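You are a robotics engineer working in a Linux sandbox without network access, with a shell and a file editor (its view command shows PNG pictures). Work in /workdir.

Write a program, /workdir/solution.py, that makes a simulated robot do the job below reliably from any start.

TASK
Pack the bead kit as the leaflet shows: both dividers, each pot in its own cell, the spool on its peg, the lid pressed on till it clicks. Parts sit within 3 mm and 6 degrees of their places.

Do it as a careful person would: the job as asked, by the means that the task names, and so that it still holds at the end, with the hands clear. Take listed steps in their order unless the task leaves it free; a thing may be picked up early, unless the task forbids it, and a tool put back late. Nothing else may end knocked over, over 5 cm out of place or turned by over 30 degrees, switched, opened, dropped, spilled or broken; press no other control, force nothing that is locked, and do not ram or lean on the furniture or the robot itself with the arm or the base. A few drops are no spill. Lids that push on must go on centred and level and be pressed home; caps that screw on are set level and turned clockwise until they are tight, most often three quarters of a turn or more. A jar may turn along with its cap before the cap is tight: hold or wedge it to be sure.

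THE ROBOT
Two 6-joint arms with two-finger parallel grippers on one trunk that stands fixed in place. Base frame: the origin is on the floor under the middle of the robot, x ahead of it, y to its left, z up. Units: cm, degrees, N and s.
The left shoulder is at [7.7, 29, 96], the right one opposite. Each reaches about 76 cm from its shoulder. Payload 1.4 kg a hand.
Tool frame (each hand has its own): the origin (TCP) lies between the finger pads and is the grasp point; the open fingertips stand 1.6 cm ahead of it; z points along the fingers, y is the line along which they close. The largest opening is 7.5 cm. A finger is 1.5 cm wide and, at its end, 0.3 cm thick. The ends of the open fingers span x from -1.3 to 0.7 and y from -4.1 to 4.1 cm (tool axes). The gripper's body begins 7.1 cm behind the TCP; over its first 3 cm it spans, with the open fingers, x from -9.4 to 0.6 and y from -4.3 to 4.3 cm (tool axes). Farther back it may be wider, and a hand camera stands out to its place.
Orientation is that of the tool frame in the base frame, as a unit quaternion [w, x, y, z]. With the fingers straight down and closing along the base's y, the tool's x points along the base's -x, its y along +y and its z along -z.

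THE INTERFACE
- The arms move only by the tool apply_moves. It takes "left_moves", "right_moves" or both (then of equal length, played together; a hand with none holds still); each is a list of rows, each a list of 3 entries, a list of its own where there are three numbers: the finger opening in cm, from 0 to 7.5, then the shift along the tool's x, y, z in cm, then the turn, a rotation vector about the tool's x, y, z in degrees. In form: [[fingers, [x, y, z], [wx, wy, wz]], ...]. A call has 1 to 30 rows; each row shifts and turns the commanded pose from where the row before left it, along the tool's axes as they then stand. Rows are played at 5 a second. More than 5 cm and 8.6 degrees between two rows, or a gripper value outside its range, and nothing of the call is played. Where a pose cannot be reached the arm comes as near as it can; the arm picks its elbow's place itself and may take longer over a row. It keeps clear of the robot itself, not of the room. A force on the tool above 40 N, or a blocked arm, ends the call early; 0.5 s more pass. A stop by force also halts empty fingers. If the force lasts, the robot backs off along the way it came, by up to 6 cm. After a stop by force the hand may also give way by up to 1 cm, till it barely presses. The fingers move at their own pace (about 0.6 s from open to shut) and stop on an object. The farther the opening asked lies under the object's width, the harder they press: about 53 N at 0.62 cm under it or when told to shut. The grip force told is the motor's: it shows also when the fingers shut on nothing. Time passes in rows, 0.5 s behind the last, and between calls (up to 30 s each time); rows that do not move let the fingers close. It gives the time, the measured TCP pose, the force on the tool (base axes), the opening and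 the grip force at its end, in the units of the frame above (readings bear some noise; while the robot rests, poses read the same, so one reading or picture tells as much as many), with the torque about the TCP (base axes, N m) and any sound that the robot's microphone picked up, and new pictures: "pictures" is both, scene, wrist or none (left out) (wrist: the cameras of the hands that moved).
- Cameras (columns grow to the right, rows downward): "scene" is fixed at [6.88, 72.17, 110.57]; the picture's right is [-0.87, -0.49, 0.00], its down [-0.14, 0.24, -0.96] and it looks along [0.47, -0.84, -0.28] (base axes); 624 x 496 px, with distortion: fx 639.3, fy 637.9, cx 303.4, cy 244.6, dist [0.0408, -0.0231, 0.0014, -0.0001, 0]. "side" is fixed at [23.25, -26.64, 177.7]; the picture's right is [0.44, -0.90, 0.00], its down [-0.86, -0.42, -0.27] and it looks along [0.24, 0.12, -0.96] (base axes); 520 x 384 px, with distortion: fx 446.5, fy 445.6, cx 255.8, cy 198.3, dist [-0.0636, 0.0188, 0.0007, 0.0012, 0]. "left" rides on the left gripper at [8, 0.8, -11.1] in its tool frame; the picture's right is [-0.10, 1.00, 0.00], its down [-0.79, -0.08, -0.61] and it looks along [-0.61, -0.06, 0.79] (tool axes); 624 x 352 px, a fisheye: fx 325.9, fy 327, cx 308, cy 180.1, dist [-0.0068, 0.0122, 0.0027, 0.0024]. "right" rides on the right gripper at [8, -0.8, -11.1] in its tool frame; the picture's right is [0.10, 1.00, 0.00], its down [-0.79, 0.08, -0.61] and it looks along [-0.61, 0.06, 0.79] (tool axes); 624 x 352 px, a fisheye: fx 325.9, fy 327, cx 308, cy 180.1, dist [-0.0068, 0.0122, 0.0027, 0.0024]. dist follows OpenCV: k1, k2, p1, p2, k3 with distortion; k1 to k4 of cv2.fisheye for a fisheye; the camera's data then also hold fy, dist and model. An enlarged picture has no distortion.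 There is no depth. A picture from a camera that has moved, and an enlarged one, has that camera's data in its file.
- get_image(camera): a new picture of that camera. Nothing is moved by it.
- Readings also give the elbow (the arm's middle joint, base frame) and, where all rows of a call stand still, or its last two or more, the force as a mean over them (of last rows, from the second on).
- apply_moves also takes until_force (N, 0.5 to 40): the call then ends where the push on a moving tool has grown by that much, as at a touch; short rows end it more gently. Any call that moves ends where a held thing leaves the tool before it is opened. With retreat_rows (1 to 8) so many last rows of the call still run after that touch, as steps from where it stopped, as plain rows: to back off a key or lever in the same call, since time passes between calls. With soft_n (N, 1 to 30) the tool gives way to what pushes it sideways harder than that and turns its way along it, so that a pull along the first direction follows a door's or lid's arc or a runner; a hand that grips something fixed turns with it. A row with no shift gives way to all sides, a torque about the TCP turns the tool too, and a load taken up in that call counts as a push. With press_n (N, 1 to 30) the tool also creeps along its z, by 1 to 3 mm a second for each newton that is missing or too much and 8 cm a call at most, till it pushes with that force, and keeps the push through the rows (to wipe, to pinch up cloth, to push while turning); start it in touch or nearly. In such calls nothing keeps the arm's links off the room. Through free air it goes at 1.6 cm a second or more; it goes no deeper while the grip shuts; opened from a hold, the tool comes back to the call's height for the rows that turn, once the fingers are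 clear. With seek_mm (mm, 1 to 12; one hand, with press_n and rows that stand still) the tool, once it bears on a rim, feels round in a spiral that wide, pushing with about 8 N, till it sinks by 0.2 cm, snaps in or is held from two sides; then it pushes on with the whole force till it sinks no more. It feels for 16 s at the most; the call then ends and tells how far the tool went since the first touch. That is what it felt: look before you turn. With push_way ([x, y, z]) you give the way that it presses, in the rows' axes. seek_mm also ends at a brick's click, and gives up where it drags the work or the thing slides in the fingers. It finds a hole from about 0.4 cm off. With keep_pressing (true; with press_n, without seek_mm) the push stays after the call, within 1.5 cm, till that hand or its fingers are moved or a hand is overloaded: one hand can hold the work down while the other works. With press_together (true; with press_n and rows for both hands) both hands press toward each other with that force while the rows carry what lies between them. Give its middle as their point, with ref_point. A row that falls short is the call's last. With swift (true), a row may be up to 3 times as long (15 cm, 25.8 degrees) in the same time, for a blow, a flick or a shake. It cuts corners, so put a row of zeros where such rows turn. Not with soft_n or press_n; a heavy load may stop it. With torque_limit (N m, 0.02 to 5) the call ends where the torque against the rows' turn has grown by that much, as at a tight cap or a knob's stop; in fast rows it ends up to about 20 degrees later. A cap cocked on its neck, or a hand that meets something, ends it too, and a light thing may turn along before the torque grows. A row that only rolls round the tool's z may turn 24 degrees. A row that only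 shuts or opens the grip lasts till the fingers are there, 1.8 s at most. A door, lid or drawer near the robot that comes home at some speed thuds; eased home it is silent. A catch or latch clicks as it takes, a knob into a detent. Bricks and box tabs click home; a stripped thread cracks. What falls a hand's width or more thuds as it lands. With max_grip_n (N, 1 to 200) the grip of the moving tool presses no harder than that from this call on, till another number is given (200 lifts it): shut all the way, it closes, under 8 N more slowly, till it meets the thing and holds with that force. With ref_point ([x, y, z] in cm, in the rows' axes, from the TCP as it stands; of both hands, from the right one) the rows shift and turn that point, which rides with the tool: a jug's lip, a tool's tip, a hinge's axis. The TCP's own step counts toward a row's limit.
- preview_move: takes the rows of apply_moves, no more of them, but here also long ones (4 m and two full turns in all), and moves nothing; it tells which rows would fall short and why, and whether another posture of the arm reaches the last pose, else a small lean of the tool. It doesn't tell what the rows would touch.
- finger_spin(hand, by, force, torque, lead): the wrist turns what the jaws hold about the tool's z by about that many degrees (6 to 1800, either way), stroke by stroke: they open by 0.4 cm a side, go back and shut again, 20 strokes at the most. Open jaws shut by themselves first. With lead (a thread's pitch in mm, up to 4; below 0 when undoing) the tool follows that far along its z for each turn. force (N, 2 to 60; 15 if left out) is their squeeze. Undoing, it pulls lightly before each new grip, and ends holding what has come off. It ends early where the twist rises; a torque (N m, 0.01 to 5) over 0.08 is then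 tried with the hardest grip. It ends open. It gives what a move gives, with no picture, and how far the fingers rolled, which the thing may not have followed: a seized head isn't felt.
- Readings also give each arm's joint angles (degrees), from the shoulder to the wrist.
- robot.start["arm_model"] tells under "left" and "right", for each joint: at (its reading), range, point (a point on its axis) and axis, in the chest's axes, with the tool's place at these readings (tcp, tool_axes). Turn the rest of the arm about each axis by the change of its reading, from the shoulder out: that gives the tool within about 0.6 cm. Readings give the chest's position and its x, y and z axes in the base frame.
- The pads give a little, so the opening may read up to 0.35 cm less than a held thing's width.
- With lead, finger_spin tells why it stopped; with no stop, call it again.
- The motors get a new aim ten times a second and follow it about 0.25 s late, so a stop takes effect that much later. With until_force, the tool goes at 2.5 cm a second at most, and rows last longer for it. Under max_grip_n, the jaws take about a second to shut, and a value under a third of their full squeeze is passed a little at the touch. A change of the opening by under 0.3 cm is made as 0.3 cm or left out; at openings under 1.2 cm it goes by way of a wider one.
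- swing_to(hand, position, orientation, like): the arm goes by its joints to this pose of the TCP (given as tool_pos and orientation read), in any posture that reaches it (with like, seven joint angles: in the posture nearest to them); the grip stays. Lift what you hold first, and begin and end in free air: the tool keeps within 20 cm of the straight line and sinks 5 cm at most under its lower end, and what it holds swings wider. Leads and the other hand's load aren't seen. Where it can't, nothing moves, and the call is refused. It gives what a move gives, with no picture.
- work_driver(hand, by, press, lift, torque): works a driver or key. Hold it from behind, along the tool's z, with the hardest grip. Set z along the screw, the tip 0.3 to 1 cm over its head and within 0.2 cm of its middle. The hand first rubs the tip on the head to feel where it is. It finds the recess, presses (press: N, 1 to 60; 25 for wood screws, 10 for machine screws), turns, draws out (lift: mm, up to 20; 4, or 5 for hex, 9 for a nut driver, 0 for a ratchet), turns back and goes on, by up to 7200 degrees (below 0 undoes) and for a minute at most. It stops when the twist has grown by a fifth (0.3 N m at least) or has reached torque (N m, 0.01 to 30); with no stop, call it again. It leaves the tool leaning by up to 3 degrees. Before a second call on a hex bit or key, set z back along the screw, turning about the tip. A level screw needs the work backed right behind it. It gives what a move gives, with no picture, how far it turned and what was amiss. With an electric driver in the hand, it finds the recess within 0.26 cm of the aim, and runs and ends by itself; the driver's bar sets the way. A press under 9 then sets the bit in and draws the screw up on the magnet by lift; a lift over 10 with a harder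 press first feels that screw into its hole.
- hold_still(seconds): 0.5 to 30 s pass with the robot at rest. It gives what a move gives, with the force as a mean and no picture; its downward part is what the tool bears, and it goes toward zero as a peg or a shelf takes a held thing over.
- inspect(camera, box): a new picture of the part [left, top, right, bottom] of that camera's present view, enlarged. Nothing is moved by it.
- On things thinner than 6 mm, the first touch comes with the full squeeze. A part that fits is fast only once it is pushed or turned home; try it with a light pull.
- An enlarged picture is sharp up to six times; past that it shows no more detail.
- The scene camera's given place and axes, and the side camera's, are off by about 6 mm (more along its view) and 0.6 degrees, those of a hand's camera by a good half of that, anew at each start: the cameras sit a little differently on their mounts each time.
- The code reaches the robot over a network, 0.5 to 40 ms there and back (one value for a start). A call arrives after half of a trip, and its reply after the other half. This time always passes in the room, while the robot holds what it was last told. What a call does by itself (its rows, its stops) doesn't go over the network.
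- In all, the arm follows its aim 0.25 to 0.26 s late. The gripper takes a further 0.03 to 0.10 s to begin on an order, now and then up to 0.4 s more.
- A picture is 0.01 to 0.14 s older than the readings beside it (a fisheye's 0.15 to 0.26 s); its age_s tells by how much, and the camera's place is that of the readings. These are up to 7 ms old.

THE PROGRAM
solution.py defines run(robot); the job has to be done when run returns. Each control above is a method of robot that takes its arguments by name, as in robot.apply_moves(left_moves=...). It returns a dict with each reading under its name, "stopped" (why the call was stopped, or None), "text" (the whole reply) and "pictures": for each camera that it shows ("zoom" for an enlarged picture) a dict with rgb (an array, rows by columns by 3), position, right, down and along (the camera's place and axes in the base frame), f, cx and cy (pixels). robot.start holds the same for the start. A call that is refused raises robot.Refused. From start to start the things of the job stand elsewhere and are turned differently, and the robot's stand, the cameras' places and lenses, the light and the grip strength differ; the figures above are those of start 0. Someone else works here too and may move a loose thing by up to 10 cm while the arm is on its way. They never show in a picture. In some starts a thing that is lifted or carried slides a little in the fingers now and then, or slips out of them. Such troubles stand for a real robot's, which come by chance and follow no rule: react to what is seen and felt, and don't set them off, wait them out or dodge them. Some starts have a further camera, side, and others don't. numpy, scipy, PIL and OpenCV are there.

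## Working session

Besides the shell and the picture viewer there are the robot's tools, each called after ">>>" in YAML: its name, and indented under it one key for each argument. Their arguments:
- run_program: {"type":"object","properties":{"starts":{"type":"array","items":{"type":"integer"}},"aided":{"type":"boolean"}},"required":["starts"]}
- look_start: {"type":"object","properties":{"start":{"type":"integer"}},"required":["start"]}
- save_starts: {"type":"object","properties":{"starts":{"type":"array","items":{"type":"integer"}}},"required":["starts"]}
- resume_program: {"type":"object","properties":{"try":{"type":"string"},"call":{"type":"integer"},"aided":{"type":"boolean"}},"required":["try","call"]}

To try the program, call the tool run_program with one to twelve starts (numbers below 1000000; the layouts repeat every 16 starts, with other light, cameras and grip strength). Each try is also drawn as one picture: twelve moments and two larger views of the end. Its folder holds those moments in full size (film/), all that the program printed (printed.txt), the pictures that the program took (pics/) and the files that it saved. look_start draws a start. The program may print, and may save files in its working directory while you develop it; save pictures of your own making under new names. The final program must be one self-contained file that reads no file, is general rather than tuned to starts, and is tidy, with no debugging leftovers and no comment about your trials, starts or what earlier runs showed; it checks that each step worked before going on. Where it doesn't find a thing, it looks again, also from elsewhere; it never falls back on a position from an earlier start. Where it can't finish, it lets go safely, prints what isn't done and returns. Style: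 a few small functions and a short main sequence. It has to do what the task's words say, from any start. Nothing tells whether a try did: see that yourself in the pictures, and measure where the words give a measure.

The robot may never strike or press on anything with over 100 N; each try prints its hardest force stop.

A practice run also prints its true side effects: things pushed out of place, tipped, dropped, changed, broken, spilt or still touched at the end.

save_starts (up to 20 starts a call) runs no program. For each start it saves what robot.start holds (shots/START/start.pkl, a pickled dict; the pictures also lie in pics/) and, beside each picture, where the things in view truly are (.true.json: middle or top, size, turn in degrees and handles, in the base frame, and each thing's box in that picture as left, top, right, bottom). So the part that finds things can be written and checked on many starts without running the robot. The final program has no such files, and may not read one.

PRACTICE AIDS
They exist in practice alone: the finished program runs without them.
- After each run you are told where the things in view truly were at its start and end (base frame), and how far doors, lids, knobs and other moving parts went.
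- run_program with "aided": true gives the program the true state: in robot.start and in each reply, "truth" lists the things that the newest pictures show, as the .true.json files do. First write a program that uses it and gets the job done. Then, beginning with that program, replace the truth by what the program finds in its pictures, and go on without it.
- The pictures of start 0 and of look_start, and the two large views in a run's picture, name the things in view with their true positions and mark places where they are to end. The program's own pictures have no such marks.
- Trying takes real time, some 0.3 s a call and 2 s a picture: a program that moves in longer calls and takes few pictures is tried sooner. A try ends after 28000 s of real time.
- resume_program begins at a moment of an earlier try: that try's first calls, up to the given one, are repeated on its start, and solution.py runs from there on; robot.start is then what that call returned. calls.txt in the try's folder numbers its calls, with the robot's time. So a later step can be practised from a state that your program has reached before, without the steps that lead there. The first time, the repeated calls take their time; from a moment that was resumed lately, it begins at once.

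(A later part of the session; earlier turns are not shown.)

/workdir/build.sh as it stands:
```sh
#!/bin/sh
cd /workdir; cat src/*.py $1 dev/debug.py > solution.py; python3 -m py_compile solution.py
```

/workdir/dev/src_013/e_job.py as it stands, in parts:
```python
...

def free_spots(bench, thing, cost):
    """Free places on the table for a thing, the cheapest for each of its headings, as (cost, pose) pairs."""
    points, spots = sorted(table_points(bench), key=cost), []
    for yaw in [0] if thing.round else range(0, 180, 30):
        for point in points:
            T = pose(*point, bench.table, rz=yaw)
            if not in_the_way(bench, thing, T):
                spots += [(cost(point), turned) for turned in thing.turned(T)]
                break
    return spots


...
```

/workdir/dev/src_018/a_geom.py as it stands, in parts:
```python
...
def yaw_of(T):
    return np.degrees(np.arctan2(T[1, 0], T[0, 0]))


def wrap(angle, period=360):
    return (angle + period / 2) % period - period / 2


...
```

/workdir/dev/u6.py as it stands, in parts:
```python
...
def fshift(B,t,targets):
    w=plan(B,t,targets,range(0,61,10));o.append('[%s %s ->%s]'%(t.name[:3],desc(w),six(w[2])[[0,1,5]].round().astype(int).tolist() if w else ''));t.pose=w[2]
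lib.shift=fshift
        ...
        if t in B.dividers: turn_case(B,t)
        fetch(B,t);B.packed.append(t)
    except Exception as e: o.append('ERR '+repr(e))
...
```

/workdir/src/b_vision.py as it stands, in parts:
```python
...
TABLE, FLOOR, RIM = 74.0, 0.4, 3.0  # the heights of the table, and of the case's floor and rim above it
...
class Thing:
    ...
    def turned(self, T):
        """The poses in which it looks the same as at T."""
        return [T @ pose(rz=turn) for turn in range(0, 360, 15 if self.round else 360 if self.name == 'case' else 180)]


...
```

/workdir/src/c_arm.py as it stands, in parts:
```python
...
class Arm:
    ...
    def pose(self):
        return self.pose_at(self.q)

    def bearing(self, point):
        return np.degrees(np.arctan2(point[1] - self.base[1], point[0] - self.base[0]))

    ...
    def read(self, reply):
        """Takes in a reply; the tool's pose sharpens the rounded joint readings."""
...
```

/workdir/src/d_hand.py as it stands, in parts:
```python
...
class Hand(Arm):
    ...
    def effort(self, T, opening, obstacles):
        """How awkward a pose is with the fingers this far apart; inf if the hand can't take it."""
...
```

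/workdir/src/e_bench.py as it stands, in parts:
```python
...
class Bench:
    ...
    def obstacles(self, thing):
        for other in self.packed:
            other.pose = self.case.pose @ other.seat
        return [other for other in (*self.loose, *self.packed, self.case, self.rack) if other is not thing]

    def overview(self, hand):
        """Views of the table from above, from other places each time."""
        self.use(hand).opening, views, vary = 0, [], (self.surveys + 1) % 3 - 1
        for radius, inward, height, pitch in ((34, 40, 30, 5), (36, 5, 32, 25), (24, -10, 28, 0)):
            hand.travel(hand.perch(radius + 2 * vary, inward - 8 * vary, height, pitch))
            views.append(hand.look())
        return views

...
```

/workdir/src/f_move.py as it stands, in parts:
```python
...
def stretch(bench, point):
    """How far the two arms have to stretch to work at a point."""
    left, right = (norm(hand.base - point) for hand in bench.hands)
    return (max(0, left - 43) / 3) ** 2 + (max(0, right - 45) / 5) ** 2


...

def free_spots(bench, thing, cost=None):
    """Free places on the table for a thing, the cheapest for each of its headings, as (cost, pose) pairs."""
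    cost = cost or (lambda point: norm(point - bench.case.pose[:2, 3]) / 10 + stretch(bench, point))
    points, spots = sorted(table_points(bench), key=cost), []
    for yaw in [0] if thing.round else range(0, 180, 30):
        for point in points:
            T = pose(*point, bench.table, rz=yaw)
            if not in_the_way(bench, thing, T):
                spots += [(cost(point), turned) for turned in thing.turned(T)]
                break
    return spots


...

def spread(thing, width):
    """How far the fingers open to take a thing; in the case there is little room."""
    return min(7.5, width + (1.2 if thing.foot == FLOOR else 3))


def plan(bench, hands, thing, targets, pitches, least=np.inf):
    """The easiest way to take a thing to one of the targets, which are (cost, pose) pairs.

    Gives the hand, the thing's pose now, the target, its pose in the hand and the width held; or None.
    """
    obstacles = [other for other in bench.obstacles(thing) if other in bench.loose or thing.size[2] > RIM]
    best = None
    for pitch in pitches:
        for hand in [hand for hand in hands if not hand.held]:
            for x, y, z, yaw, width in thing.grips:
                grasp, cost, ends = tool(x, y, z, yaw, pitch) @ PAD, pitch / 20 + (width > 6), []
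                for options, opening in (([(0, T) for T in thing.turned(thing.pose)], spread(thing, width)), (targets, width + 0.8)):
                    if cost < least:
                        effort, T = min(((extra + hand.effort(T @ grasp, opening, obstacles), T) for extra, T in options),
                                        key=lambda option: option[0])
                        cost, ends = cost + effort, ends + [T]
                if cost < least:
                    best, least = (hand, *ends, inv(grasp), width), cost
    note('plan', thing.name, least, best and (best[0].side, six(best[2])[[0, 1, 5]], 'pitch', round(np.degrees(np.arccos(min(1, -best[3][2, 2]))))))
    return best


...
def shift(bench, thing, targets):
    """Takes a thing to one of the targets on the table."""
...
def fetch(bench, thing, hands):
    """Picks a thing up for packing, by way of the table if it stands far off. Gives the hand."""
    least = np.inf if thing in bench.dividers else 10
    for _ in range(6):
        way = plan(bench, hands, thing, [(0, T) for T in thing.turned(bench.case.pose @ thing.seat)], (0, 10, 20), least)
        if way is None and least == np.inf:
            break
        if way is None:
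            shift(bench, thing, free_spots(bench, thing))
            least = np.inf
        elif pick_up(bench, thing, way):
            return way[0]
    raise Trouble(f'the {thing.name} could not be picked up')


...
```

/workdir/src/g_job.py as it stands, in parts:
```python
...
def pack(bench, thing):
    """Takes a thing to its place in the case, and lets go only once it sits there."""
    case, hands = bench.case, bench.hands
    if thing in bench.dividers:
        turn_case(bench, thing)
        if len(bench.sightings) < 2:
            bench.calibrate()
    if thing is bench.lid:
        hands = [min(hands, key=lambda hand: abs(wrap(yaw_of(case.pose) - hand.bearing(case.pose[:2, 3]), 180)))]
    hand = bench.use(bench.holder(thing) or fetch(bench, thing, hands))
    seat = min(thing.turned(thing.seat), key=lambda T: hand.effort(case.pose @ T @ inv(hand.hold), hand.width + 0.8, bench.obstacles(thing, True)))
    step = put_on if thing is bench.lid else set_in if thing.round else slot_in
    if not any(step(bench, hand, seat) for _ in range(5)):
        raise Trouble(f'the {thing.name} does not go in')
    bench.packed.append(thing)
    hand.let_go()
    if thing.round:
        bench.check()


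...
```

```bash
cd /workdir && python3 - <<'E'
import sys
sys.path.insert(0,'dev'); from ed import sub
sub('e_bench.py',("""    def overview(self, hand):""","""    def in_fingers_way(self, thing):
        \"\"\"What the fingers must avoid with this thing. Low things are held by their top edges, clear of what they stand in.\"\"\"
        return [other for other in self.obstacles(thing) if other in self.loose or thing.size[2] > RIM]

    def overview(self, hand):"""))
sub('f_move.py',("""    obstacles = [other for other in bench.obstacles(thing) if other in bench.loose or thing.size[2] > RIM]
    best = None
""","""    obstacles, best = bench.in_fingers_way(thing), None
"""),("pitch / 20 + (width > 6), []","pitch / 20 + 10 * (width > 6), []"))
sub('g_job.py',("""    seat = min(thing.turned(thing.seat), key=lambda T: hand.effort(case.pose @ T @ inv(hand.hold), hand.width + 0.8, bench.obstacles(thing, True)))
""","""    obstacles = bench.in_fingers_way(thing)
    seat = min(thing.turned(thing.seat), key=lambda T: hand.effort(case.pose @ T @ inv(hand.hold), hand.width + 0.8, obstacles))
"""))
E
cat dev/lib.py | head -40; ./build.sh
python3 - <<'E'
s=open('/workdir/dev/u6.py').read()
s=s.replace("plan(B,t,targets,range(0,61,10))","plan(B,B.hands,t,targets,range(0,61,10))").replace("fetch(B,t);","fetch(B,t,B.hands if t is not B.lid else [min(B.hands, key=lambda hand: abs(wrap(yaw_of(B.case.pose) - hand.bearing(B.case.pose[:2, 3]), 180)))]);")
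open('/workdir/dev/u6.py','w').write(s)
E
cd dev; (python3 u6.py 0 1 2 3 4 5 6 7 > /tmp/a.txt 2>&1 &  python3 u6.py 8 9 10 11 12 13 14 15 > /tmp/b.txt 2>&1; wait); cat /tmp/a.txt /tmp/b.txt | cut -c1-520
```

```text
import sys,glob,json,pickle,time,os;sys.path.insert(0,'/workdir/dev')
for f in sorted(glob.glob('/workdir/src/*.py')): exec(compile(open(f).read(),f,'exec'))
from mont import mont
np.set_printoptions(precision=2,suppress=True,linewidth=200,floatmode='fixed',sign=' ')
PAL=np.uint8([[120,120,120],[0,0,0],[200,60,150],[255,255,255],[0,200,0],[130,130,0],[180,100,255],[0,255,255],[255,120,0],[0,120,255]])
def campose(p):
    T=np.eye(4);T[:3,:3]=cv2.Rodrigues(cv2.Rodrigues(np.array([p['right'],p['down'],p['along']]).T)[0])[0];T[:3,3]=p['position'];return T
def bgr(v): return np.clip(v.rgb[:,:,::-1],0,255).astype(np.uint8).copy()
PAL=np.uint8([[120,120,120],[0,0,0],[70,110,140],[200,60,150],[255,255,255],[0,200,0],[130,130,0],[180,100,255],[0,255,255],[255,120,0],[0,120,255]])
NAMES={'purple bead case':'case','pink bead pot':'pink pot','yellow bead pot':'yellow pot','blue bead pot':'blue pot','orange bead pot':'orange pot','elastic cord spool':'spool','clear case lid':'lid','long divider':'long divider','short divider':'short divider'}
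def truths(l): return {NAMES[t['name']]:pose(*t['centre'][:2],t['foot_top_z'][0],rz=t['yaw']) for t in l if t['name'] in NAMES}
def layout(s): return truths(sum((json.load(open(f))['things'] for f in glob.glob(f'/workdir/shots/{s%16}/pics/*.true.json')),[]))
def kit():
    c,d,p,s,l=make_kit();return {t.name:t for t in [c,*d,*p,s,l]}
def draw(v,thing,T,im=None,col=(0,0,255)):
    im=bgr(v) if im is None else im
    for *c,pts in thing.shapes:
        X,N=outline(v,T,pts)
        for a in v.pixels(place(T,X)):
            if np.abs(a).max()<3000: cv2.circle(im,tuple(np.round(a*8).astype(int).tolist()),6,col,-1,cv2.LINE_AA,3)
    return im
def note(*a): print(*['%.2f' % x if isinstance(x, (float, np.floating)) else x for x in a])
def load(run):
    return pickle.load(open(glob.glob(f'/workdir/runs/*{run}/log.pkl')[-1],'rb'))
def view(D,i):
    d=D['views'][i];p=dict(d['pic']);p['rgb']=cv2.imdecode(p['rgb'],1);v=View(p,d['camera'],d['gains']);v.number=i;return v
def show(D,i,cls=False):
    v=view(D,i);im=paint(v) if cls else bgr(v);K=kit();best={}
    for f in D['fits']:
        if f['view']==i and f['support']>=best.get(f['name'],f)['support']: best[f['name']]=f
    for f in best.values(): v.camera=f.get('camera',v.camera);draw(v,K[f['name']],f['T'],im)
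    cv2.putText(im,'v%d '%i+' '.join('%s %.2f'%(f['name'][:5],f['support']) for f in best.values()),(5,im.shape[0]-10),0,.9,(0,255,255),2);return im
def reading(D,i):
    "last reply with joint readings before view i, and the side of the view"
    k=D['views'][i]['call'];side=D['calls'][k-1][1]['camera']
    while 'left_joint angles' not in D['calls'][k-1][2]: k-=1
    return D['calls'][k-1][2],side

def paint(v):
    im=np.zeros(v.rgb.shape,np.uint8)
0 3s [cas r p0 e62/94 r-67/72 ->[42, -4, 137]] | lon l p10 e105/73 r-70/0 | [blu r p30 e75/139 r2/0 ->[40, -30, 0]] | [cas r p0 e68/86 r-12/73 ->[41, -2, 51]] | sho l p10 e88/62 r-70/0 | pin r p20 e52/96 r5/5 | [yel r p50 e77/132 r1/5 ->[34, 5, 45]] | yel l p0 e91/67 r-2/-58 | blu r p0 e102/65 r0/55 | ora r p20 e105/67 r-5/46 | spo r p10 e69/98 r5/1 | [lid l p60 e111/55 r0/49 ->[41, -20, 0]] | lid r p10 e108/77 r15/-11
1 3s [cas r p0 e101/72 r36/-4 ->[37, -3, 133]] | lon l p0 e119/72 r-70/0 | [cas r p0 e72/101 r-4/75 ->[37, -4, 46]] | sho l p10 e108/70 r-75/0 | [pin r p40 e71/132 r6/-5 ->[30, 3, 60]] | pin r p0 e81/79 r-32/-2 | yel r p0 e109/66 r5/-57 | blu r p20 e67/102 r-1/51 | ora r p10 e75/74 r7/50 | spo l p0 e72/67 r40/-74 | [lid l p20 e65/69 r78/-31 ->[51, 6, -60]] | ERR Trouble('the lid could not be picked up')
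2 3s [pin r p20 e81/126 r7/-6 ->[40, -25, 15]] | [spo r p20 e74/140 r0/-2 ->[35, -31, 0]] | [cas r p30 e38/73 r49/-110 ->[42, 2, 142]] | lon l p0 e106/71 r-73/0 | [yel r p0 e80/77 r-1/5 ->[47, -26, 0]] | [cas l p0 e67/64 r-86/-6 ->[42, 2, -132]] | sho l p10 e92/73 r-77/0 | pin r p10 e114/64 r36/5 | yel r p0 e77/68 r5/4 | blu r p0 e97/65 r0/81 | ora r p0 e96/77 r-6/-44 | spo r p20 e140/60 r-2/-5 | [lid l p50 e91/70 r8/50 ->[41, -15, 0]] | lid r p20 e115/81 r23/-6
3 2s [cas l p10 e78/70 r90/-5 ->[42, 0, 140]] | lon l p0 e106/65 r-73/0 | [cas l p10 e70/97 r-5/83 ->[42, 3, -131]] | sho l p10 e92/76 r-77/0 | pin r p10 e94/61 r-6/5 | yel r p0 e94/66 r2/-22 | blu r p10 e64/63 r2/54 | ora r p0 e83/74 r-4/-45 | spo r p20 e136/56 r-5/-5 | [lid l p40 e64/74 r21/-36 ->[41, -14, 180]] | lid r p20 e113/78 r24/-6
4 2s lon l p0 e122/92 r75/-2 | [cas l p0 e79/100 r-8/79 ->[37, 0, -138]] | sho l p0 e107/62 r75/0 | pin r p0 e67/69 r-15/0 | yel l p20 e65/93 r7/3 | blu l p20 e69/107 r-2/-3 | ora r p20 e58/111 r1/-54 | spo r p20 e58/83 r4/1 | [lid l p0 e70/107 r82/20 ->[36, 17, 0]] | lid r p20 e38/83 r-31/-90
5 3s [cas l p10 e65/55 r-73/90 ->[46, 4, 148]] | lon l p10 e94/80 r83/0 | [cas l p10 e66/93 r-5/83 ->[45, 6, -125]] | sho l p10 e75/70 r82/0 | pin r p20 e92/57 r1/0 | yel r p20 e76/80 r4/-1 | blu r p20 e87/58 r0/34 | [ora l p50 e56/121 r-5/2 ->[39, -6, -45]] | ora l p10 e61/83 r2/3 | [spo r p40 e74/132 r0/4 ->[40, -7, 30]] | spo l p20 e75/89 r-12/4 | [lid l p60 e72/77 r-17/44 ->[42, -15, -90]] | lid r p20 e105/54 r-68/-12
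6 4s [cas l p20 e70/91 r14/-5 ->[47, 10, 154]] | lon l p0 e93/68 r-81/0 | [blu r p10 e69/115 r6/0 ->[40, -30, 0]] | [cas l p10 e73/93 r-5/84 ->[45, 6, -125]] | sho l p10 e76/70 r-84/0 | [pin l p50 e49/153 r5/-4 ->[39, 15, -30]] | pin l p10 e109/64 r-5/-2 | yel r p10 e100/60 r0/-1 | blu r p20 e127/58 r0/34 | ora r p20 e75/78 r2/48 | [spo r p20 e71/108 r24/4 ->[40, -7, 30]] | spo l p20 e75/89 r-12/4 | [lid l p60 e64/85 r50/37 ->[46, -11, 0]] | lid r p20 e96/54 r25/-12
7 2s [cas l p30 e70/64 r5/-99 ->[39, -1, 137]] | lon l p0 e119/72 r-70/0 | [cas l p0 e68/74 r-86/-6 ->[40, 3, -132]] | sho l p0 e104/62 r-71/0 | pin l p0 e108/67 r0/-58 | yel r p0 e97/72 r5/-5 | blu r p0 e97/64 r-5/-70 | ora r p0 e72/78 r-2/-41 | spo r p20 e121/64 r0/-2 | [lid l p30 e78/74 r0/-33 ->[36, -14, 180]] | lid r p10 e114/65 r26/-2
8 4s [ora r p20 e67/127 r2/-1 ->[40, -31, 0]] | [cas l p10 e114/70 r-29/5 ->[42, 0, 140]] | lon l p0 e108/65 r77/0 | [cas l p10 e70/104 r-5/83 ->[41, 5, -130]] | sho l p0 e91/65 r77/0 | pin r p20 e125/79 r-31/-7 | yel r p0 e89/66 r-6/-35 | [blu r p30 e65/89 r0/-2 ->[34, 13, 60]] | blu l p0 e106/79 r1/-3 | ora r p0 e102/70 r-1/-43 | [spo r p30 e72/80 r3/-2 ->[35, 15, 60]] | spo l p0 e107/67 r-2/-9 | [lid l p40 e79/91 r-3/-9 ->[42, -11, -150]] | lid r p20 e108/76 r-1/-4
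9 4s [ora r p0 e67/102 r-43/0 ->[40, -30, 0]] | [cas l p20 e110/78 r26/-5 ->[42, -4, 136]] | lon l p10 e110/73 r82/0 | [cas l p20 e78/83 r5/88 ->[40, 10, -124]] | sho l p0 e91/79 r77/0 | [pin r p40 e78/134 r-3/0 ->[35, -2, 45]] | pin l p0 e70/73 r-24/-3 | yel l p10 e61/90 r-1/3 | [blu r p50 e74/143 r-3/0 ->[35, -2, 45]] | blu l p0 e70/90 r-24/-3 | ora r p10 e115/67 r0/53 | [spo l p30 e63/112 r-2/3 ->[35, -3, -45]] | spo l p0 e66/79 r-23/2 | [lid l p30 e67/80 r4/-43 ->[41, -7, 180]] | lid r p20 e102/58 r33/-6
10 3s [ora r p0 e70/102 r4/0 ->[40, -30, 0]] | [cas l p40 e53/45 r6/99 ->[42, -2, 138]] | lon l p10 e109/78 r-77/0 | [spo r p30 e69/121 r1/-1 ->[47, -31, 0]] | [cas l p10 e64/97 r-5/83 ->[42, 3, -131]] | sho l p10 e92/76 r-77/0 | pin r p20 e83/81 r4/5 | yel r p0 e109/66 r5/-22 | blu r p0 e76/64 r-31/-88 | ora r p0 e102/74 r0/-44 | spo r p20 e108/56 r-1/-5 | [lid l p40 e86/63 r3/51 ->[41, -14, 0]] | lid r p20 e113/78 r24/-6
11 3s [cas r p0 e69/78 r-54/-4 ->[37, -5, 131]] | lon l p0 e123/65 r-79/0 | [cas r p0 e78/76 r-4/-82 ->[38, -1, -138]] | sho l p10 e110/76 r-83/0 | pin l p10 e108/71 r-2/-3 | yel r p0 e71/89 r1/-2 | [blu r p40 e73/124 r0/-4 ->[31, 6, 60]] | blu l p0 e100/71 r0/-3 | ora r p0 e129/93 r1/-37 | spo r p20 e59/83 r-1/0 | [lid l p30 e54/91 r86/-36 ->[51, 11, -60]] | ERR Trouble('the lid could not be picked up')
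12 3s [pin r p10 e78/115 r-1/0 ->[40, -30, 0]] | [cas r p10 e54/44 r48/-98 ->[42, 0, 140]] | lon l p0 e109/65 r-80/0 | [spo r p30 e67/121 r-5/0 ->[47, -30, 0]] | [cas l p10 e70/104 r-5/83 ->[41, 5, -130]] | sho l p0 e93/65 r-79/0 | pin r p20 e127/79 r0/7 | yel r p20 e77/97 r7/6 | blu r p0 e103/66 r0/-102 | ora r p0 e68/70 r1/-43 | spo r p20 e108/52 r0/-4 | [lid l p30 e64/75 r-4/-10 ->[42, -11, -150]] | lid r p20 e108/76 r-1/-4
13 3s [cas r p0 e76/68 r-44/-3 ->[37, -2, 134]] | lon l p0 e123/75 r-79/0 | [cas r p0 e68/76 r-3/-80 ->[37, 0, -138]] | sho l p0 e108/62 r-78/0 | pin r p0 e124/69 r-3/0 | yel r p0 e85/90 r5/0 | [blu l p40 e80/151 r-1/0 ->[30, 7, -45]] | blu l p0 e105/77 r0/-3 | ora r p0 e107/92 r-3/-35 | spo r p20 e67/83 r4/1 | [lid l p20 e74/76 r-61/-35 ->[51, 10, -60]] | ERR Trouble('the lid could not be picked up')
14 4s [cas l p10 e69/55 r28/-90 ->[46, 4, 148]] | lon l p10 e93/80 r-79/0 | [cas l p10 e66/86 r-5/84 ->[46, 3, -128]] | sho l p20 e76/81 r-82/0 | pin r p20 e103/67 r-1/0 | yel r p10 e83/70 r-2/-1 | [blu r p40 e62/99 r1/5 ->[39, 11, 45]] | blu l p10 e103/76 r0/-3 | ora r p20 e80/86 r0/49 | [spo l p50 e43/111 r-11/3 ->[40, -10, -45]] | spo l p20 e65/83 r-9/5 | [lid l p60 e57/74 r-52/39 ->[46, -14, 0]] | lid r p20 e100/65 r21/-11
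15 4s [cas l p10 e68/66 r-12/5 ->[46, 4, 148]] | lon l p10 e95/80 r-86/0 | [cas l p10 e66/93 r-5/83 ->[45, 6, -125]] | sho l p10 e76/70 r-84/0 | [pin l p50 e74/121 r-10/2 ->[39, -6, -45]] | pin l p20 e81/83 r2/-2 | yel r p20 e107/80 r0/-1 | blu r p20 e122/58 r-4/34 | [ora r p50 e27/142 r1/5 ->[39, -6, 30]] | ora l p10 e61/83 r2/3 | [spo r p20 e80/108 r-3/4 ->[40, -7, 30]] | spo l p20 e75/89 r-12/4 | [lid l p40 e79/65 r3/-42 ->[46, -11, 180]] | lid r p20 e96/54 r25/-12
```

```bash
cd /workdir && python3 - <<'E'
import sys
sys.path.insert(0,'dev'); from ed import sub
sub('f_move.py',("""def free_spots(bench, thing, cost=None):""","""def free_spots(bench, thing, cost):"""),
("""    cost = cost or (lambda point: norm(point - bench.case.pose[:2, 3]) / 10 + stretch(bench, point))
""",""),
("""def spread(thing, width):""","""def between(bench, takers):
    \"\"\"A cost for places that favours those near the case which both hands can reach, the takers with ease.\"\"\"
    return lambda point: norm(point - bench.case.pose[:2, 3]) / 10 + sum(
        (max(0, norm(point - hand.base) - (44 if hand in takers else 54)) / 3) ** 2 for hand in bench.hands)


def spread(thing, width):"""),
("shift(bench, thing, free_spots(bench, thing))","shift(bench, thing, free_spots(bench, thing, between(bench, hands)))"))
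E
cd dev; (python3 u6.py 0 1 2 3 4 5 6 7 > /tmp/a.txt 2>&1 &  python3 u6.py 8 9 10 11 12 13 14 15 > /tmp/b.txt 2>&1; wait); cat /tmp/a.txt /tmp/b.txt | sed 's/^\([0-9]* [0-9]*s\).*sho l/\1 /' | cut -c1-420
```

```text
0 3s  p10 e88/62 r-70/0 | pin r p20 e52/96 r5/5 | [yel r p50 e77/132 r1/5 ->[34, 5, 45]] | yel l p0 e91/67 r-2/-58 | blu r p0 e102/65 r0/55 | ora r p20 e105/67 r-5/46 | spo r p10 e69/98 r5/1 | [lid l p40 e89/53 r0/-27 ->[37, -23, -90]] | lid r p10 e121/77 r-74/-11
1 3s  p10 e108/70 r-75/0 | [pin r p40 e71/132 r6/-5 ->[30, 3, 60]] | pin r p0 e81/79 r-32/-2 | yel r p0 e109/66 r5/-57 | blu r p20 e67/102 r-1/51 | ora r p10 e75/74 r7/50 | spo l p0 e72/67 r40/-74 | [lid l p40 e69/60 r85/-22 ->[32, -25, -90]] | lid r p0 e131/78 r-69/-4
2 3s  p10 e92/73 r-77/0 | pin r p10 e114/64 r36/5 | yel r p0 e77/68 r5/4 | blu r p0 e97/65 r0/81 | ora r p0 e96/77 r-6/-44 | spo r p20 e140/60 r-2/-5 | [lid l p50 e91/70 r8/50 ->[41, -15, 0]] | lid r p20 e115/81 r23/-6
3 2s  p10 e92/76 r-77/0 | pin r p10 e94/61 r-6/5 | yel r p0 e94/66 r2/-22 | blu r p10 e64/63 r2/54 | ora r p0 e83/74 r-4/-45 | spo r p20 e136/56 r-5/-5 | [lid l p40 e64/83 r21/-9 ->[43, -13, -150]] | lid r p20 e108/78 r-5/-6
4 2s  p0 e107/62 r75/0 | pin r p0 e67/69 r-15/0 | yel l p20 e65/93 r7/3 | blu l p20 e69/107 r-2/-3 | ora r p20 e58/111 r1/-54 | spo r p20 e58/83 r4/1 | [lid l p40 e67/77 r100/-25 ->[33, -20, -90]] | lid r p0 e124/64 r-61/2
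5 3s  p10 e75/70 r82/0 | pin r p20 e92/57 r1/0 | yel r p20 e76/80 r4/-1 | blu r p20 e87/58 r0/34 | [ora l p50 e56/121 r-5/2 ->[39, -6, -45]] | ora l p10 e61/83 r2/3 | [spo r p40 e74/132 r0/4 ->[40, -7, 30]] | spo l p20 e75/89 r-12/4 | [lid l p60 e72/77 r-17/44 ->[42, -15, -90]] | lid r p20 e105/54 r-68/-12
6 3s  p10 e76/70 r-84/0 | [pin l p50 e49/153 r5/-4 ->[39, 15, -30]] | pin l p10 e109/64 r-5/-2 | yel r p10 e100/60 r0/-1 | blu r p20 e127/58 r0/34 | ora r p20 e75/78 r2/48 | [spo r p20 e71/108 r24/4 ->[40, -7, 30]] | spo l p20 e75/89 r-12/4 | [lid l p60 e64/85 r50/37 ->[46, -11, 0]] | lid r p20 e96/54 r25/-12
7 2s  p0 e104/62 r-71/0 | pin l p0 e108/67 r0/-58 | yel r p0 e97/72 r5/-5 | blu r p0 e97/64 r-5/-70 | ora r p0 e72/78 r-2/-41 | spo r p20 e121/64 r0/-2 | [lid l p30 e78/74 r0/-6 ->[39, -14, -150]] | lid r p10 e107/65 r-3/-2
8 3s  p0 e91/65 r77/0 | pin r p20 e125/79 r-31/-7 | yel r p0 e89/66 r-6/-35 | [blu r p30 e65/133 r0/-5 ->[34, -7, 45]] | blu l p0 e65/79 r63/-3 | ora r p0 e102/70 r-1/-43 | [spo r p30 e72/134 r3/6 ->[35, -9, 30]] | spo l p10 e62/85 r-6/3 | [lid l p40 e79/91 r-3/-9 ->[42, -11, -150]] | lid r p20 e108/76 r-1/-4
9 4s  p0 e91/79 r77/0 | [pin r p40 e78/134 r-3/0 ->[35, -2, 45]] | pin l p0 e70/73 r-24/-3 | yel l p10 e61/90 r-1/3 | [blu r p50 e74/143 r-3/0 ->[35, -2, 45]] | blu l p0 e70/90 r-24/-3 | ora r p10 e115/67 r0/53 | [spo l p30 e63/112 r-2/3 ->[35, -3, -45]] | spo l p0 e66/79 r-23/2 | [lid l p30 e67/86 r4/-15 ->[43, -6, -150]] | lid r p20 e98/58 r3/-6
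10 3s  p10 e92/76 r-77/0 | pin r p20 e83/81 r4/5 | yel r p0 e109/66 r5/-22 | blu r p0 e76/64 r-31/-88 | ora r p0 e102/74 r0/-44 | spo r p20 e108/56 r-1/-5 | [lid l p40 e86/63 r3/51 ->[41, -14, 0]] | lid r p20 e113/78 r24/-6
11 3s  p10 e110/76 r-83/0 | pin l p10 e108/71 r-2/-3 | yel r p0 e71/89 r1/-2 | [blu r p40 e73/124 r0/-4 ->[31, 6, 60]] | blu l p0 e100/71 r0/-3 | ora r p0 e129/93 r1/-37 | spo r p20 e59/83 r-1/0 | [lid l p40 e54/71 r89/-26 ->[34, -21, -90]] | lid r p0 e123/64 r-64/0
12 2s  p0 e93/65 r-79/0 | pin r p20 e127/79 r0/7 | yel r p20 e77/97 r7/6 | blu r p0 e103/66 r0/-102 | ora r p0 e68/70 r1/-43 | spo r p20 e108/52 r0/-4 | [lid l p30 e64/75 r-4/-10 ->[42, -11, -150]] | lid r p20 e108/76 r-1/-4
13 3s  p0 e108/62 r-78/0 | pin r p0 e124/69 r-3/0 | yel r p0 e85/90 r5/0 | [blu l p40 e80/151 r-1/0 ->[30, 7, -45]] | blu l p0 e105/77 r0/-3 | ora r p0 e107/92 r-3/-35 | spo r p20 e67/83 r4/1 | [lid l p40 e88/77 r-64/-25 ->[33, -20, -90]] | lid r p0 e124/64 r-61/2
14 3s  p20 e76/81 r-82/0 | pin r p20 e103/67 r-1/0 | yel r p10 e83/70 r-2/-1 | [blu r p40 e62/137 r1/2 ->[39, -9, 30]] | blu l p20 e72/93 r-9/-3 | ora r p20 e80/86 r0/49 | [spo l p50 e43/111 r-11/3 ->[40, -10, -45]] | spo l p20 e65/83 r-9/5 | [lid l p60 e57/74 r-52/39 ->[46, -14, 0]] | lid r p20 e100/65 r21/-11
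15 4s  p10 e76/70 r-84/0 | [pin l p50 e74/121 r-10/2 ->[39, -6, -45]] | pin l p20 e81/83 r2/-2 | yel r p20 e107/80 r0/-1 | blu r p20 e122/58 r-4/34 | [ora r p50 e27/142 r1/5 ->[39, -6, 30]] | ora l p10 e61/83 r2/3 | [spo r p20 e80/108 r-3/4 ->[40, -7, 30]] | spo l p20 e75/89 r-12/4 | [lid l p40 e79/65 r3/-42 ->[46, -11, 180]] | lid r p20 e96/54 r25/-12
```

```bash
cd /workdir && ./build.sh && cat dev/lg.sh
```

```text
#!/bin/sh
# lg.sh run [grep -v pattern]
grep -v -E "^ +(File|~|\^)|^    |^Traceback|^$" /workdir/runs/$1/out.txt | sed -E 's/ +/ /g; s/\[ /[/g' | cut -c1-${W:-170}
```

>>> run_program:
  starts: [32,33,22,39,24,28]
  aided: true

```text
start 32: the program ran to its end; ended at 1062 s after 672 calls; force stops 0; side effects: none; picture: runs/019_start32/film.png
truly, at the start (base frame, cm): purple bead case middle [41.4, -5.7, 75.5], turned -75.0 degrees; long divider middle [41.7, 18.5, 75.8], turned -90.0 degrees; short divider middle [46.7, 18.5, 75.8], turned -90.0 degrees; pink bead pot middle [60.4, -25.6, 76.1], turned -76.0 degrees; yellow bead pot middle [68.0, -34.4, 76.1], turned 159.0 degrees; blue bead pot middle [52.1, -0.5, 76.1], turned 0.0 degrees; orange bead pot middle [47.6, -31.4, 76.1], turned -56.0 degrees; elastic cord spool middle [52.2, -20.7, 76.0], turned -84.0 degrees; clear case lid middle [61.3, 28.1, 76.7], turned 179.0 degrees; gift box middle [45.2, 50.5, 76.0], turned -90.0 degrees
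truly, at the end (base frame, cm): purple bead case middle [38.5, -0.3, 75.5], turned 56.0 degrees; long divider middle [40.2, 2.1, 75.6], turned -124.0 degrees; short divider middle [40.2, 2.1, 75.6], turned -34.0 degrees; pink bead pot middle [36.9, 1.4, 76.5], turned -24.0 degrees; yellow bead pot middle [39.8, 5.5, 76.5], turned -149.0 degrees; blue bead pot middle [40.7, -1.2, 76.5], turned -49.0 degrees; orange bead pot middle [43.5, 3.0, 76.5], turned -49.0 degrees; elastic cord spool middle [35.5, -4.6, 76.4], turned -134.0 degrees; clear case lid middle [38.5, -0.3, 79.0], turned 56.0 degrees; gift box middle [45.2, 50.5, 76.0], turned -90.0 degrees
g: the short divider does not go in
The kit is packed and closed.

start 33: the program ran to its end; ended at 870 s after 586 calls; force stops 0; side effects: kit spool is still touched; picture: runs/019_start33/film.png
truly, at the start (base frame, cm): purple bead case middle [36.9, -11.7, 75.5], turned 76.0 degrees; long divider middle [36.7, 23.5, 75.8], turned -90.0 degrees; short divider middle [41.7, 23.5, 75.8], turned -90.0 degrees; pink bead pot middle [57.1, 0.9, 76.1], turned -141.0 degrees; yellow bead pot middle [37.4, -33.6, 76.1], turned -118.0 degrees; blue bead pot middle [57.9, -31.2, 76.1], turned -150.0 degrees; orange bead pot middle [47.7, -11.1, 76.1], turned -103.0 degrees; elastic cord spool middle [43.1, 7.8, 76.0], turned -77.0 degrees; clear case lid middle [54.5, 25.7, 76.7], turned 72.0 degrees
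truly, at the end (base frame, cm): purple bead case middle [29.4, 11.9, 75.5], turned -174.0 degrees; long divider middle [26.5, 11.6, 75.6], turned 6.0 degrees; short divider middle [26.4, 11.6, 75.6], turned -84.0 degrees; pink bead pot middle [29.3, 9.7, 76.5], turned 122.0 degrees; yellow bead pot middle [24.2, 9.0, 76.5], turned -126.0 degrees; blue bead pot middle [28.9, 14.0, 76.5], turned -97.0 degrees; orange bead pot middle [23.7, 13.4, 76.5], turned -82.0 degrees; elastic cord spool middle [32.6, 5.0, 76.6], turned 164.0 degrees; clear case lid middle [54.5, 25.7, 76.7], turned 72.0 degrees; gift box middle [40.2, 55.5, 76.0], turned -90.0 degrees; leaflet middle [75.4, 4.3, 87.3], turned -95.0 degrees
g: stopped in row 10 (right hand): the arm was blocked; the commanded pose is now the measured one
take_stock: row 5 steps farther than a row can; nothing moved
take_stock: row 5 steps farther than a row can; nothing moved
take_stock: row 5 steps farther than a row can; nothing moved
take_stock: row 5 steps farther than a row can; nothing moved
take_stock: row 5 steps farther than a row can; nothing moved
take_stock: row 5 steps farther than a row can; nothing moved
take_stock: row 5 steps farther than a row can; nothing moved
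take_stock: row 5 steps farther than a row can; nothing moved
take_stock: row 5 steps farther than a row can; nothing moved
take_stock: row 5 steps farther than a row can; nothing moved
take_stock: row 5 steps farther than a row can; nothing moved
take_stock: row 5 steps farther than a row can; nothing moved
take_stock: row 5 steps farther than a row can; nothing moved
leave: row 5 steps farther than a row can; nothing moved
Not packed: spool, lid

start 22: the program ran to its end; ended at 1183 s after 592 calls; force stops 0; side effects: none; picture: runs/019_start22/film.png
truly, at the start (base frame, cm): purple bead case middle [53.2, 6.4, 75.5], turned 173.0 degrees; long divider middle [46.7, 28.5, 75.8], turned -90.0 degrees; short divider middle [51.7, 28.5, 75.8], turned -90.0 degrees; pink bead pot middle [71.5, 14.2, 76.1], turned -37.0 degrees; yellow bead pot middle [40.4, -11.7, 76.1], turned 43.0 degrees; blue bead pot middle [39.9, 2.8, 76.1], turned 112.0 degrees; orange bead pot middle [54.6, -17.4, 76.1], turned -3.0 degrees; elastic cord spool middle [49.9, -4.6, 76.0], turned -70.0 degrees; clear case lid middle [64.6, 36.5, 76.7], turned -118.0 degrees; gift box middle [50.2, 60.5, 76.0], turned -90.0 degrees
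truly, at the end (base frame, cm): purple bead case middle [44.9, 7.7, 75.5], turned -123.0 degrees; long divider middle [43.3, 5.2, 75.6], turned -123.0 degrees; short divider middle [43.3, 5.1, 75.6], turned 147.0 degrees; pink bead pot middle [73.1, 14.0, 76.1], turned -57.0 degrees; yellow bead pot middle [40.4, -11.7, 76.1], turned 43.0 degrees; blue bead pot middle [39.3, -28.7, 76.1], turned 68.0 degrees; orange bead pot middle [54.6, -17.4, 76.1], turned -3.0 degrees; elastic cord spool middle [49.9, -4.6, 76.0], turned -70.0 degrees; clear case lid middle [64.6, 36.5, 76.7], turned -118.0 degrees
g: the pink pot could not be picked up
g: the pink pot could not be picked up
g: the pink pot could not be picked up
g: the pink pot could not be picked up
g: the pink pot could not be picked up
g: the pink pot could not be picked up
g: the pink pot could not be picked up
g: the pink pot could not be picked up
g: the pink pot could not be picked up
g: the pink pot could not be picked up
g: the pink pot could not be picked up
g: the pink pot could not be picked up
g: the pink pot could not be picked up
g: the pink pot could not be picked up
g: the pink pot could not be picked up
g: the pink pot could not be picked up
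g: the pink pot could not be picked up
g: the pink pot could not be picked up
Not packed: pink pot, yellow pot, blue pot, orange pot, spool, lid

start 39: the program ran to its end; ended at 847 s after 518 calls; force stops 0; side effects: none; picture: runs/019_start39/film.png
truly, at the start (base frame, cm): purple bead case middle [56.8, 2.7, 75.5], turned -110.0 degrees; long divider middle [36.7, 23.5, 75.8], turned -90.0 degrees; short divider middle [41.7, 23.5, 75.8], turned -90.0 degrees; pink bead pot middle [32.7, 12.6, 76.1], turned 117.0 degrees; yellow bead pot middle [35.3, -10.3, 76.1], turned 58.0 degrees; blue bead pot middle [41.4, -29.2, 76.1], turned 112.0 degrees; orange bead pot middle [44.9, -14.1, 76.1], turned -65.0 degrees; elastic cord spool middle [40.6, -39.9, 76.0], turned 59.0 degrees; clear case lid middle [59.4, 23.4, 76.7], turned 84.0 degrees
truly, at the end (base frame, cm): purple bead case middle [40.3, 2.3, 75.5], turned -134.0 degrees; long divider middle [38.3, 0.1, 75.6], turned 46.0 degrees; short divider middle [38.3, 0.1, 75.6], turned -44.0 degrees; pink bead pot middle [41.6, 0.4, 76.5], turned 103.0 degrees; yellow bead pot middle [38.1, -3.3, 76.5], turned 77.0 degrees; blue bead pot middle [38.6, 3.4, 76.5], turned -118.0 degrees; orange bead pot middle [34.9, -0.2, 76.5], turned -2.0 degrees; elastic cord spool middle [43.9, 6.0, 76.4], turned 121.0 degrees; clear case lid middle [40.3, 2.3, 79.0], turned 47.0 degrees; gift box middle [40.2, 55.5, 76.0], turned -90.0 degrees
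The kit is packed and closed.

start 24: the program ran to its end; ended at 983 s after 583 calls; force stops 0; side effects: none; picture: runs/019_start24/film.png
truly, at the start (base frame, cm): purple bead case middle [40.8, 17.5, 75.5], turned 123.0 degrees; long divider middle [41.7, 33.5, 75.8], turned -90.0 degrees; short divider middle [46.7, 33.5, 75.8], turned -90.0 degrees; pink bead pot middle [39.3, -24.4, 76.1], turned 101.0 degrees; yellow bead pot middle [40.5, -14.7, 76.1], turned -149.0 degrees; blue bead pot middle [55.9, -2.8, 76.1], turned 134.0 degrees; orange bead pot middle [46.7, 2.5, 76.1], turned 36.0 degrees; elastic cord spool middle [59.7, -16.8, 76.0], turned -50.0 degrees; clear case lid middle [61.3, 13.4, 76.7], turned -111.0 degrees
truly, at the end (base frame, cm): purple bead case middle [40.7, 4.9, 75.5], turned -129.0 degrees; long divider middle [38.9, 2.5, 75.6], turned 51.0 degrees; short divider middle [38.9, 2.5, 75.6], turned 141.0 degrees; pink bead pot middle [42.2, 3.2, 76.5], turned 107.0 degrees; yellow bead pot middle [39.0, -0.8, 76.5], turned -98.0 degrees; blue bead pot middle [38.7, 6.0, 76.5], turned -173.0 degrees; orange bead pot middle [35.4, 2.0, 76.5], turned 85.0 degrees; elastic cord spool middle [44.0, 8.9, 76.4], turned 19.0 degrees; clear case lid middle [40.7, 4.9, 79.0], turned -129.0 degrees
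take_stock: the case is not where it was
take_stock: the case is not where it was
The kit is packed and closed.

start 28: the program ran to its end; ended at 903 s after 514 calls; force stops 0; side effects: none; picture: runs/019_start28/film.png
truly, at the start (base frame, cm): purple bead case middle [52.4, -3.2, 75.5], turned -23.0 degrees; long divider middle [41.7, 28.5, 75.8], turned -90.0 degrees; short divider middle [46.7, 28.5, 75.8], turned -90.0 degrees; pink bead pot middle [36.2, 3.3, 76.1], turned -41.0 degrees; yellow bead pot middle [55.7, -27.2, 76.1], turned 116.0 degrees; blue bead pot middle [38.1, -20.7, 76.1], turned 137.0 degrees; orange bead pot middle [47.4, -18.9, 76.1], turned -47.0 degrees; elastic cord spool middle [45.4, 10.4, 76.0], turned -39.0 degrees; clear case lid middle [62.7, 35.2, 76.7], turned 90.0 degrees; gift box middle [45.2, 60.5, 76.0], turned -90.0 degrees
truly, at the end (base frame, cm): purple bead case middle [41.8, 3.4, 75.5], turned -131.0 degrees; long divider middle [39.8, 1.2, 75.6], turned 49.0 degrees; short divider middle [39.7, 1.2, 75.6], turned 139.0 degrees; pink bead pot middle [43.1, 1.6, 76.5], turned -49.0 degrees; yellow bead pot middle [39.9, -2.3, 76.5], turned 153.0 degrees; blue bead pot middle [39.8, 4.4, 76.5], turned 104.0 degrees; orange bead pot middle [36.4, 0.7, 76.5], turned 46.0 degrees; elastic cord spool middle [45.1, 7.3, 76.4], turned -29.0 degrees; clear case lid middle [41.8, 3.4, 79.0], turned 49.0 degrees; gift box middle [45.2, 60.5, 76.0], turned -90.0 degrees
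The kit is packed and closed.
```

```bash
cd /workdir; W=190 dev/lg.sh 019_start33 | grep -n "SNAP pack spool" ; W=190 dev/lg.sh 019_start33 | sed -n '/SNAP pack spool/,$p' | head -40
```

```text
237: 708 c414 v129 SNAP pack spool
 708 c414 v129 SNAP pack spool
 708 c414 v129 plan spool 4.62 ('right', array([41.90, 6.01, 44.72]), 'pitch', 20)
 716 c417 v130 sight spool [42.38 -26.82 73.82 -0.09 -0.26 1.73] moved [-0.30 0.06 -0.20] score 0.67 support 0.83
 722 c420 v130 gripped 4.46 [-0.03 -0.07 -0.20 0.03 -0.19 0.03] q [4.84 26.15 121.45 16.15 91.86 5.80]
 725 c422 v130 SNAP set_in 
 740 c427 v131 case right [-0.98 1.38 0.22 -0.13 0.18 7.76] support 0.93
 740 c428 v132 case left [-0.79 -0.27 -0.88 0.08 0.91 -0.21] support 0.92
 740 c428 v132 SEEN spool [-1.88 7.81 0.11 12.26 13.98 -70.95] change [0.10 0.02 -0.23 0.12 0.53 -0.00] support 0.61
 755 c431 v132 AIM [-1.16 -1.63 65.36] away [7.17 1.59 3.11 -14.22 -17.46 -61.76] q [46.69 80.33 21.11 102.39 92.39 111.62]
 758 c432 v132 !! stopped in row 10 (right hand): the arm was blocked; the commanded pose is now the measured one ['stopped in row 10 (right hand): the arm was blocked; the commanded pose is
 758 c432 v132 TROUBLE stopped in row 10 (right hand): the arm was blocked; the commanded pose is now the measured one
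 760 c435 v132 !! None ['right hand out of reach, approached as far as the arm can: row 1 (row 1: joint 4 at its end (1 is at the shoulder); short by 1.2 cm and 2.0 degrees)']
 761 c436 v132 !! None ['right hand out of reach, approached as far as the arm can: row 1 (row 1: joint 4 at its end (1 is at the shoulder); short by 0.7 cm and 1.0 degrees)']
 762 c437 v132 !! None ['right hand out of reach, approached as far as the arm can: row 1 (row 1: joint 4 at its end (1 is at the shoulder); short by 1.1 cm and 2.0 degrees)']
 762 c438 v132 !! None ['right hand out of reach, approached as far as the arm can: row 1 (row 1: joint 4 at its end (1 is at the shoulder); short by 0.7 cm and 0.0 degrees)']
 763 c439 v132 !! None ['right hand out of reach, approached as far as the arm can: row 1 (row 1: joint 4 at its end (1 is at the shoulder); short by 4.4 cm and 8.0 degrees)']
 764 c440 v132 !! None ['right hand out of reach, approached as far as the arm can: row 1 (row 1: joint 4 at its end (1 is at the shoulder); short by 0.5 cm and 1.0 degrees)']
 765 c441 v132 !! None ['right hand out of reach, approached as far as the arm can: row 1 (row 1: joint 4 at its end (1 is at the shoulder); short by 0.6 cm and 1.0 degrees)']
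 766 c442 v132 !! None ['right hand out of reach, approached as far as the arm can: row 1 (row 1: joint 4 at its end (1 is at the shoulder); short by 4.2 cm and 6.0 degrees)']
 766 c442 v132 set down [5.02 -35.65 -0.36 7.93 -21.47 64.12]
 766 c442 v132 TROUBLE row 5 steps farther than a row can; nothing moved
 768 c445 v132 !! None ['right hand out of reach, approached as far as the arm can: row 1 (row 1: joint 4 at its end (1 is at the shoulder); short by 1.3 cm and 2.0 degrees)']
 769 c446 v132 !! None ['right hand out of reach, approached as far as the arm can: row 1 (row 1: joint 4 at its end (1 is at the shoulder); short by 0.6 cm and 1.0 degrees)']
 770 c447 v132 !! None ['right hand out of reach, approached as far as the arm can: row 1 (row 1: joint 4 at its end (1 is at the shoulder); short by 1.0 cm and 2.0 degrees)']
 770 c448 v132 !! None ['right hand out of reach, approached as far as the arm can: row 1 (row 1: joint 4 at its end (1 is at the shoulder); short by 0.7 cm and 0.0 degrees)']
 771 c449 v132 !! None ['right hand out of reach, approached as far as the arm can: row 1 (row 1: joint 4 at its end (1 is at the shoulder); short by 4.1 cm and 8.0 degrees)']
 772 c450 v132 !! None ['right hand out of reach, approached as far as the arm can: row 1 (row 1: joint 4 at its end (1 is at the shoulder); short by 0.5 cm and 1.0 degrees)']
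 773 c451 v132 !! None ['right hand out of reach, approached as far as the arm can: row 1 (row 1: joint 4 at its end (1 is at the shoulder); short by 0.5 cm and 1.0 degrees)']
 773 c452 v132 !! None ['right hand out of reach, approached as far as the arm can: row 1 (row 1: joint 4 at its end (1 is at the shoulder); short by 4.0 cm and 7.0 degrees)']
 773 c452 v132 set down [5.00 -35.71 -0.38 7.85 -21.36 64.07]
 773 c452 v132 TROUBLE row 5 steps farther than a row can; nothing moved
 776 c455 v132 !! None ['right hand out of reach, approached as far as the arm can: row 1 (row 1: joint 4 at its end (1 is at the shoulder); short by 1.2 cm and 2.0 degrees)']
 777 c456 v132 !! None ['right hand out of reach, approached as far as the arm can: row 1 (row 1: joint 4 at its end (1 is at the shoulder); short by 0.7 cm and 1.0 degrees)']
 778 c457 v132 !! None ['right hand out of reach, approached as far as the arm can: row 1 (row 1: joint 4 at its end (1 is at the shoulder); short by 1.0 cm and 2.0 degrees)']
 778 c458 v132 !! None ['right hand out of reach, approached as far as the arm can: row 1 (row 1: joint 4 at its end (1 is at the shoulder); short by 0.7 cm and 0.0 degrees)']
 779 c459 v132 !! None ['right hand out of reach, approached as far as the arm can: row 1 (row 1: joint 4 at its end (1 is at the shoulder); short by 4.3 cm and 8.0 degrees)']
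 780 c460 v132 !! None ['right hand out of reach, approached as far as the arm can: row 1 (row 1: joint 4 at its end (1 is at the shoulder); short by 0.6 cm and 1.0 degrees)']
 781 c461 v132 !! None ['right hand out of reach, approached as far as the arm can: row 1 (row 1: joint 4 at its end (1 is at the shoulder); short by 0.5 cm and 1.0 degrees)']
 781 c462 v132 !! None ['right hand out of reach, approached as far as the arm can: row 1 (row 1: joint 4 at its end (1 is at the shoulder); short by 4.0 cm and 7.0 degrees)']
 781 c462 v132 set down [4.99 -35.75 -0.37 7.78 -21.38 64.02]
```

```bash
cd /workdir && W=190 dev/lg.sh 019_start22 | sed -n '/SNAP pack pink/,$p' | head -40
```

```text
 444 c244 v72 SNAP pack pink pot
 444 c244 v72 plan pink pot 10 None
 444 c244 v72 plan pink pot 15.39 ('left', array([40.00, -6.00, -45.00]), 'pitch', 50)
 452 c248 v73 sight pink pot [73.72 13.17 74.33 0.07 -0.08 -15.98] moved [1.42 0.27 0.17] score 0.71 support 0.99
 462 c253 v73 gripped 0.00 [-1.47 0.05 -0.43 -0.12 -2.04 0.17] q [12.95 84.79 23.98 27.88 88.83 -4.42]
 466 c255 v73 plan pink pot inf None
 466 c255 v73 TROUBLE the pink pot could not be picked up
 514 c279 v79 find case [46.02 6.70 74.04 0.00 0.00 -123.47] 0.48
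 514 c279 v79 find lid [66.00 35.20 73.99 0.00 0.00 60.00] 0.56
 514 c279 v79 find spool [50.90 -5.50 73.99 0.00 0.00 0.00] 0.51
 514 c279 v79 find orange pot [55.50 -18.50 73.99 0.00 0.00 0.00] 0.61
 514 c279 v79 find blue pot [39.90 -29.70 73.99 0.00 0.00 0.00] 0.65
 514 c279 v79 find yellow pot [41.10 -12.50 73.99 0.00 0.00 0.00] 0.69
 514 c279 v79 find pink pot [74.10 12.90 73.99 0.00 0.00 0.00] 0.52
 523 c281 v80 case left [0.51 -0.08 -0.29 0.27 0.24 0.04] support 0.96
 523 c282 v81 case right [-0.05 0.10 -0.28 -0.05 -0.13 0.06] support 0.91
 523 c282 v81 SNAP pack pink pot
 523 c282 v81 plan pink pot 10 None
 523 c282 v81 plan pink pot inf None
 523 c282 v81 TROUBLE the pink pot could not be picked up
 554 c297 v87 find case [45.92 6.80 74.04 0.00 0.00 -123.47] 0.52
 554 c297 v87 find lid [65.60 35.00 73.99 0.00 0.00 63.00] 0.49
 554 c297 v87 find spool [50.70 -5.50 73.99 0.00 0.00 0.00] 0.54
 554 c297 v87 find orange pot [55.50 -18.30 73.99 0.00 0.00 0.00] 0.65
 554 c297 v87 find blue pot [39.90 -29.30 73.99 0.00 0.00 0.00] 0.67
 554 c297 v87 find yellow pot [41.30 -12.30 73.99 0.00 0.00 0.00] 0.74
 554 c297 v87 find pink pot [73.90 12.90 73.99 0.00 0.00 0.00] 0.58
 563 c299 v88 case left [0.60 -0.11 -0.27 0.30 0.23 0.02] support 0.95
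 563 c300 v89 case right [0.17 0.03 -0.33 -0.04 -0.10 -0.10] support 0.92
 563 c300 v89 SNAP pack pink pot
 563 c300 v89 plan pink pot 10 None
 563 c300 v89 plan pink pot inf None
 563 c300 v89 TROUBLE the pink pot could not be picked up
 596 c317 v95 find case [45.82 6.70 74.04 0.00 0.00 -123.47] 0.54
 596 c317 v95 find lid [66.00 35.20 73.99 0.00 0.00 60.00] 0.50
 596 c317 v95 find spool [50.90 -5.50 73.99 0.00 0.00 0.00] 0.53
 596 c317 v95 find orange pot [55.50 -18.50 73.99 0.00 0.00 0.00] 0.63
 596 c317 v95 find blue pot [39.50 -29.70 73.99 0.00 0.00 0.00] 0.73
 596 c317 v95 find yellow pot [41.30 -12.50 73.99 0.00 0.00 0.00] 0.71
 596 c317 v95 find pink pot [73.90 12.70 73.99 0.00 0.00 0.00] 0.58
```

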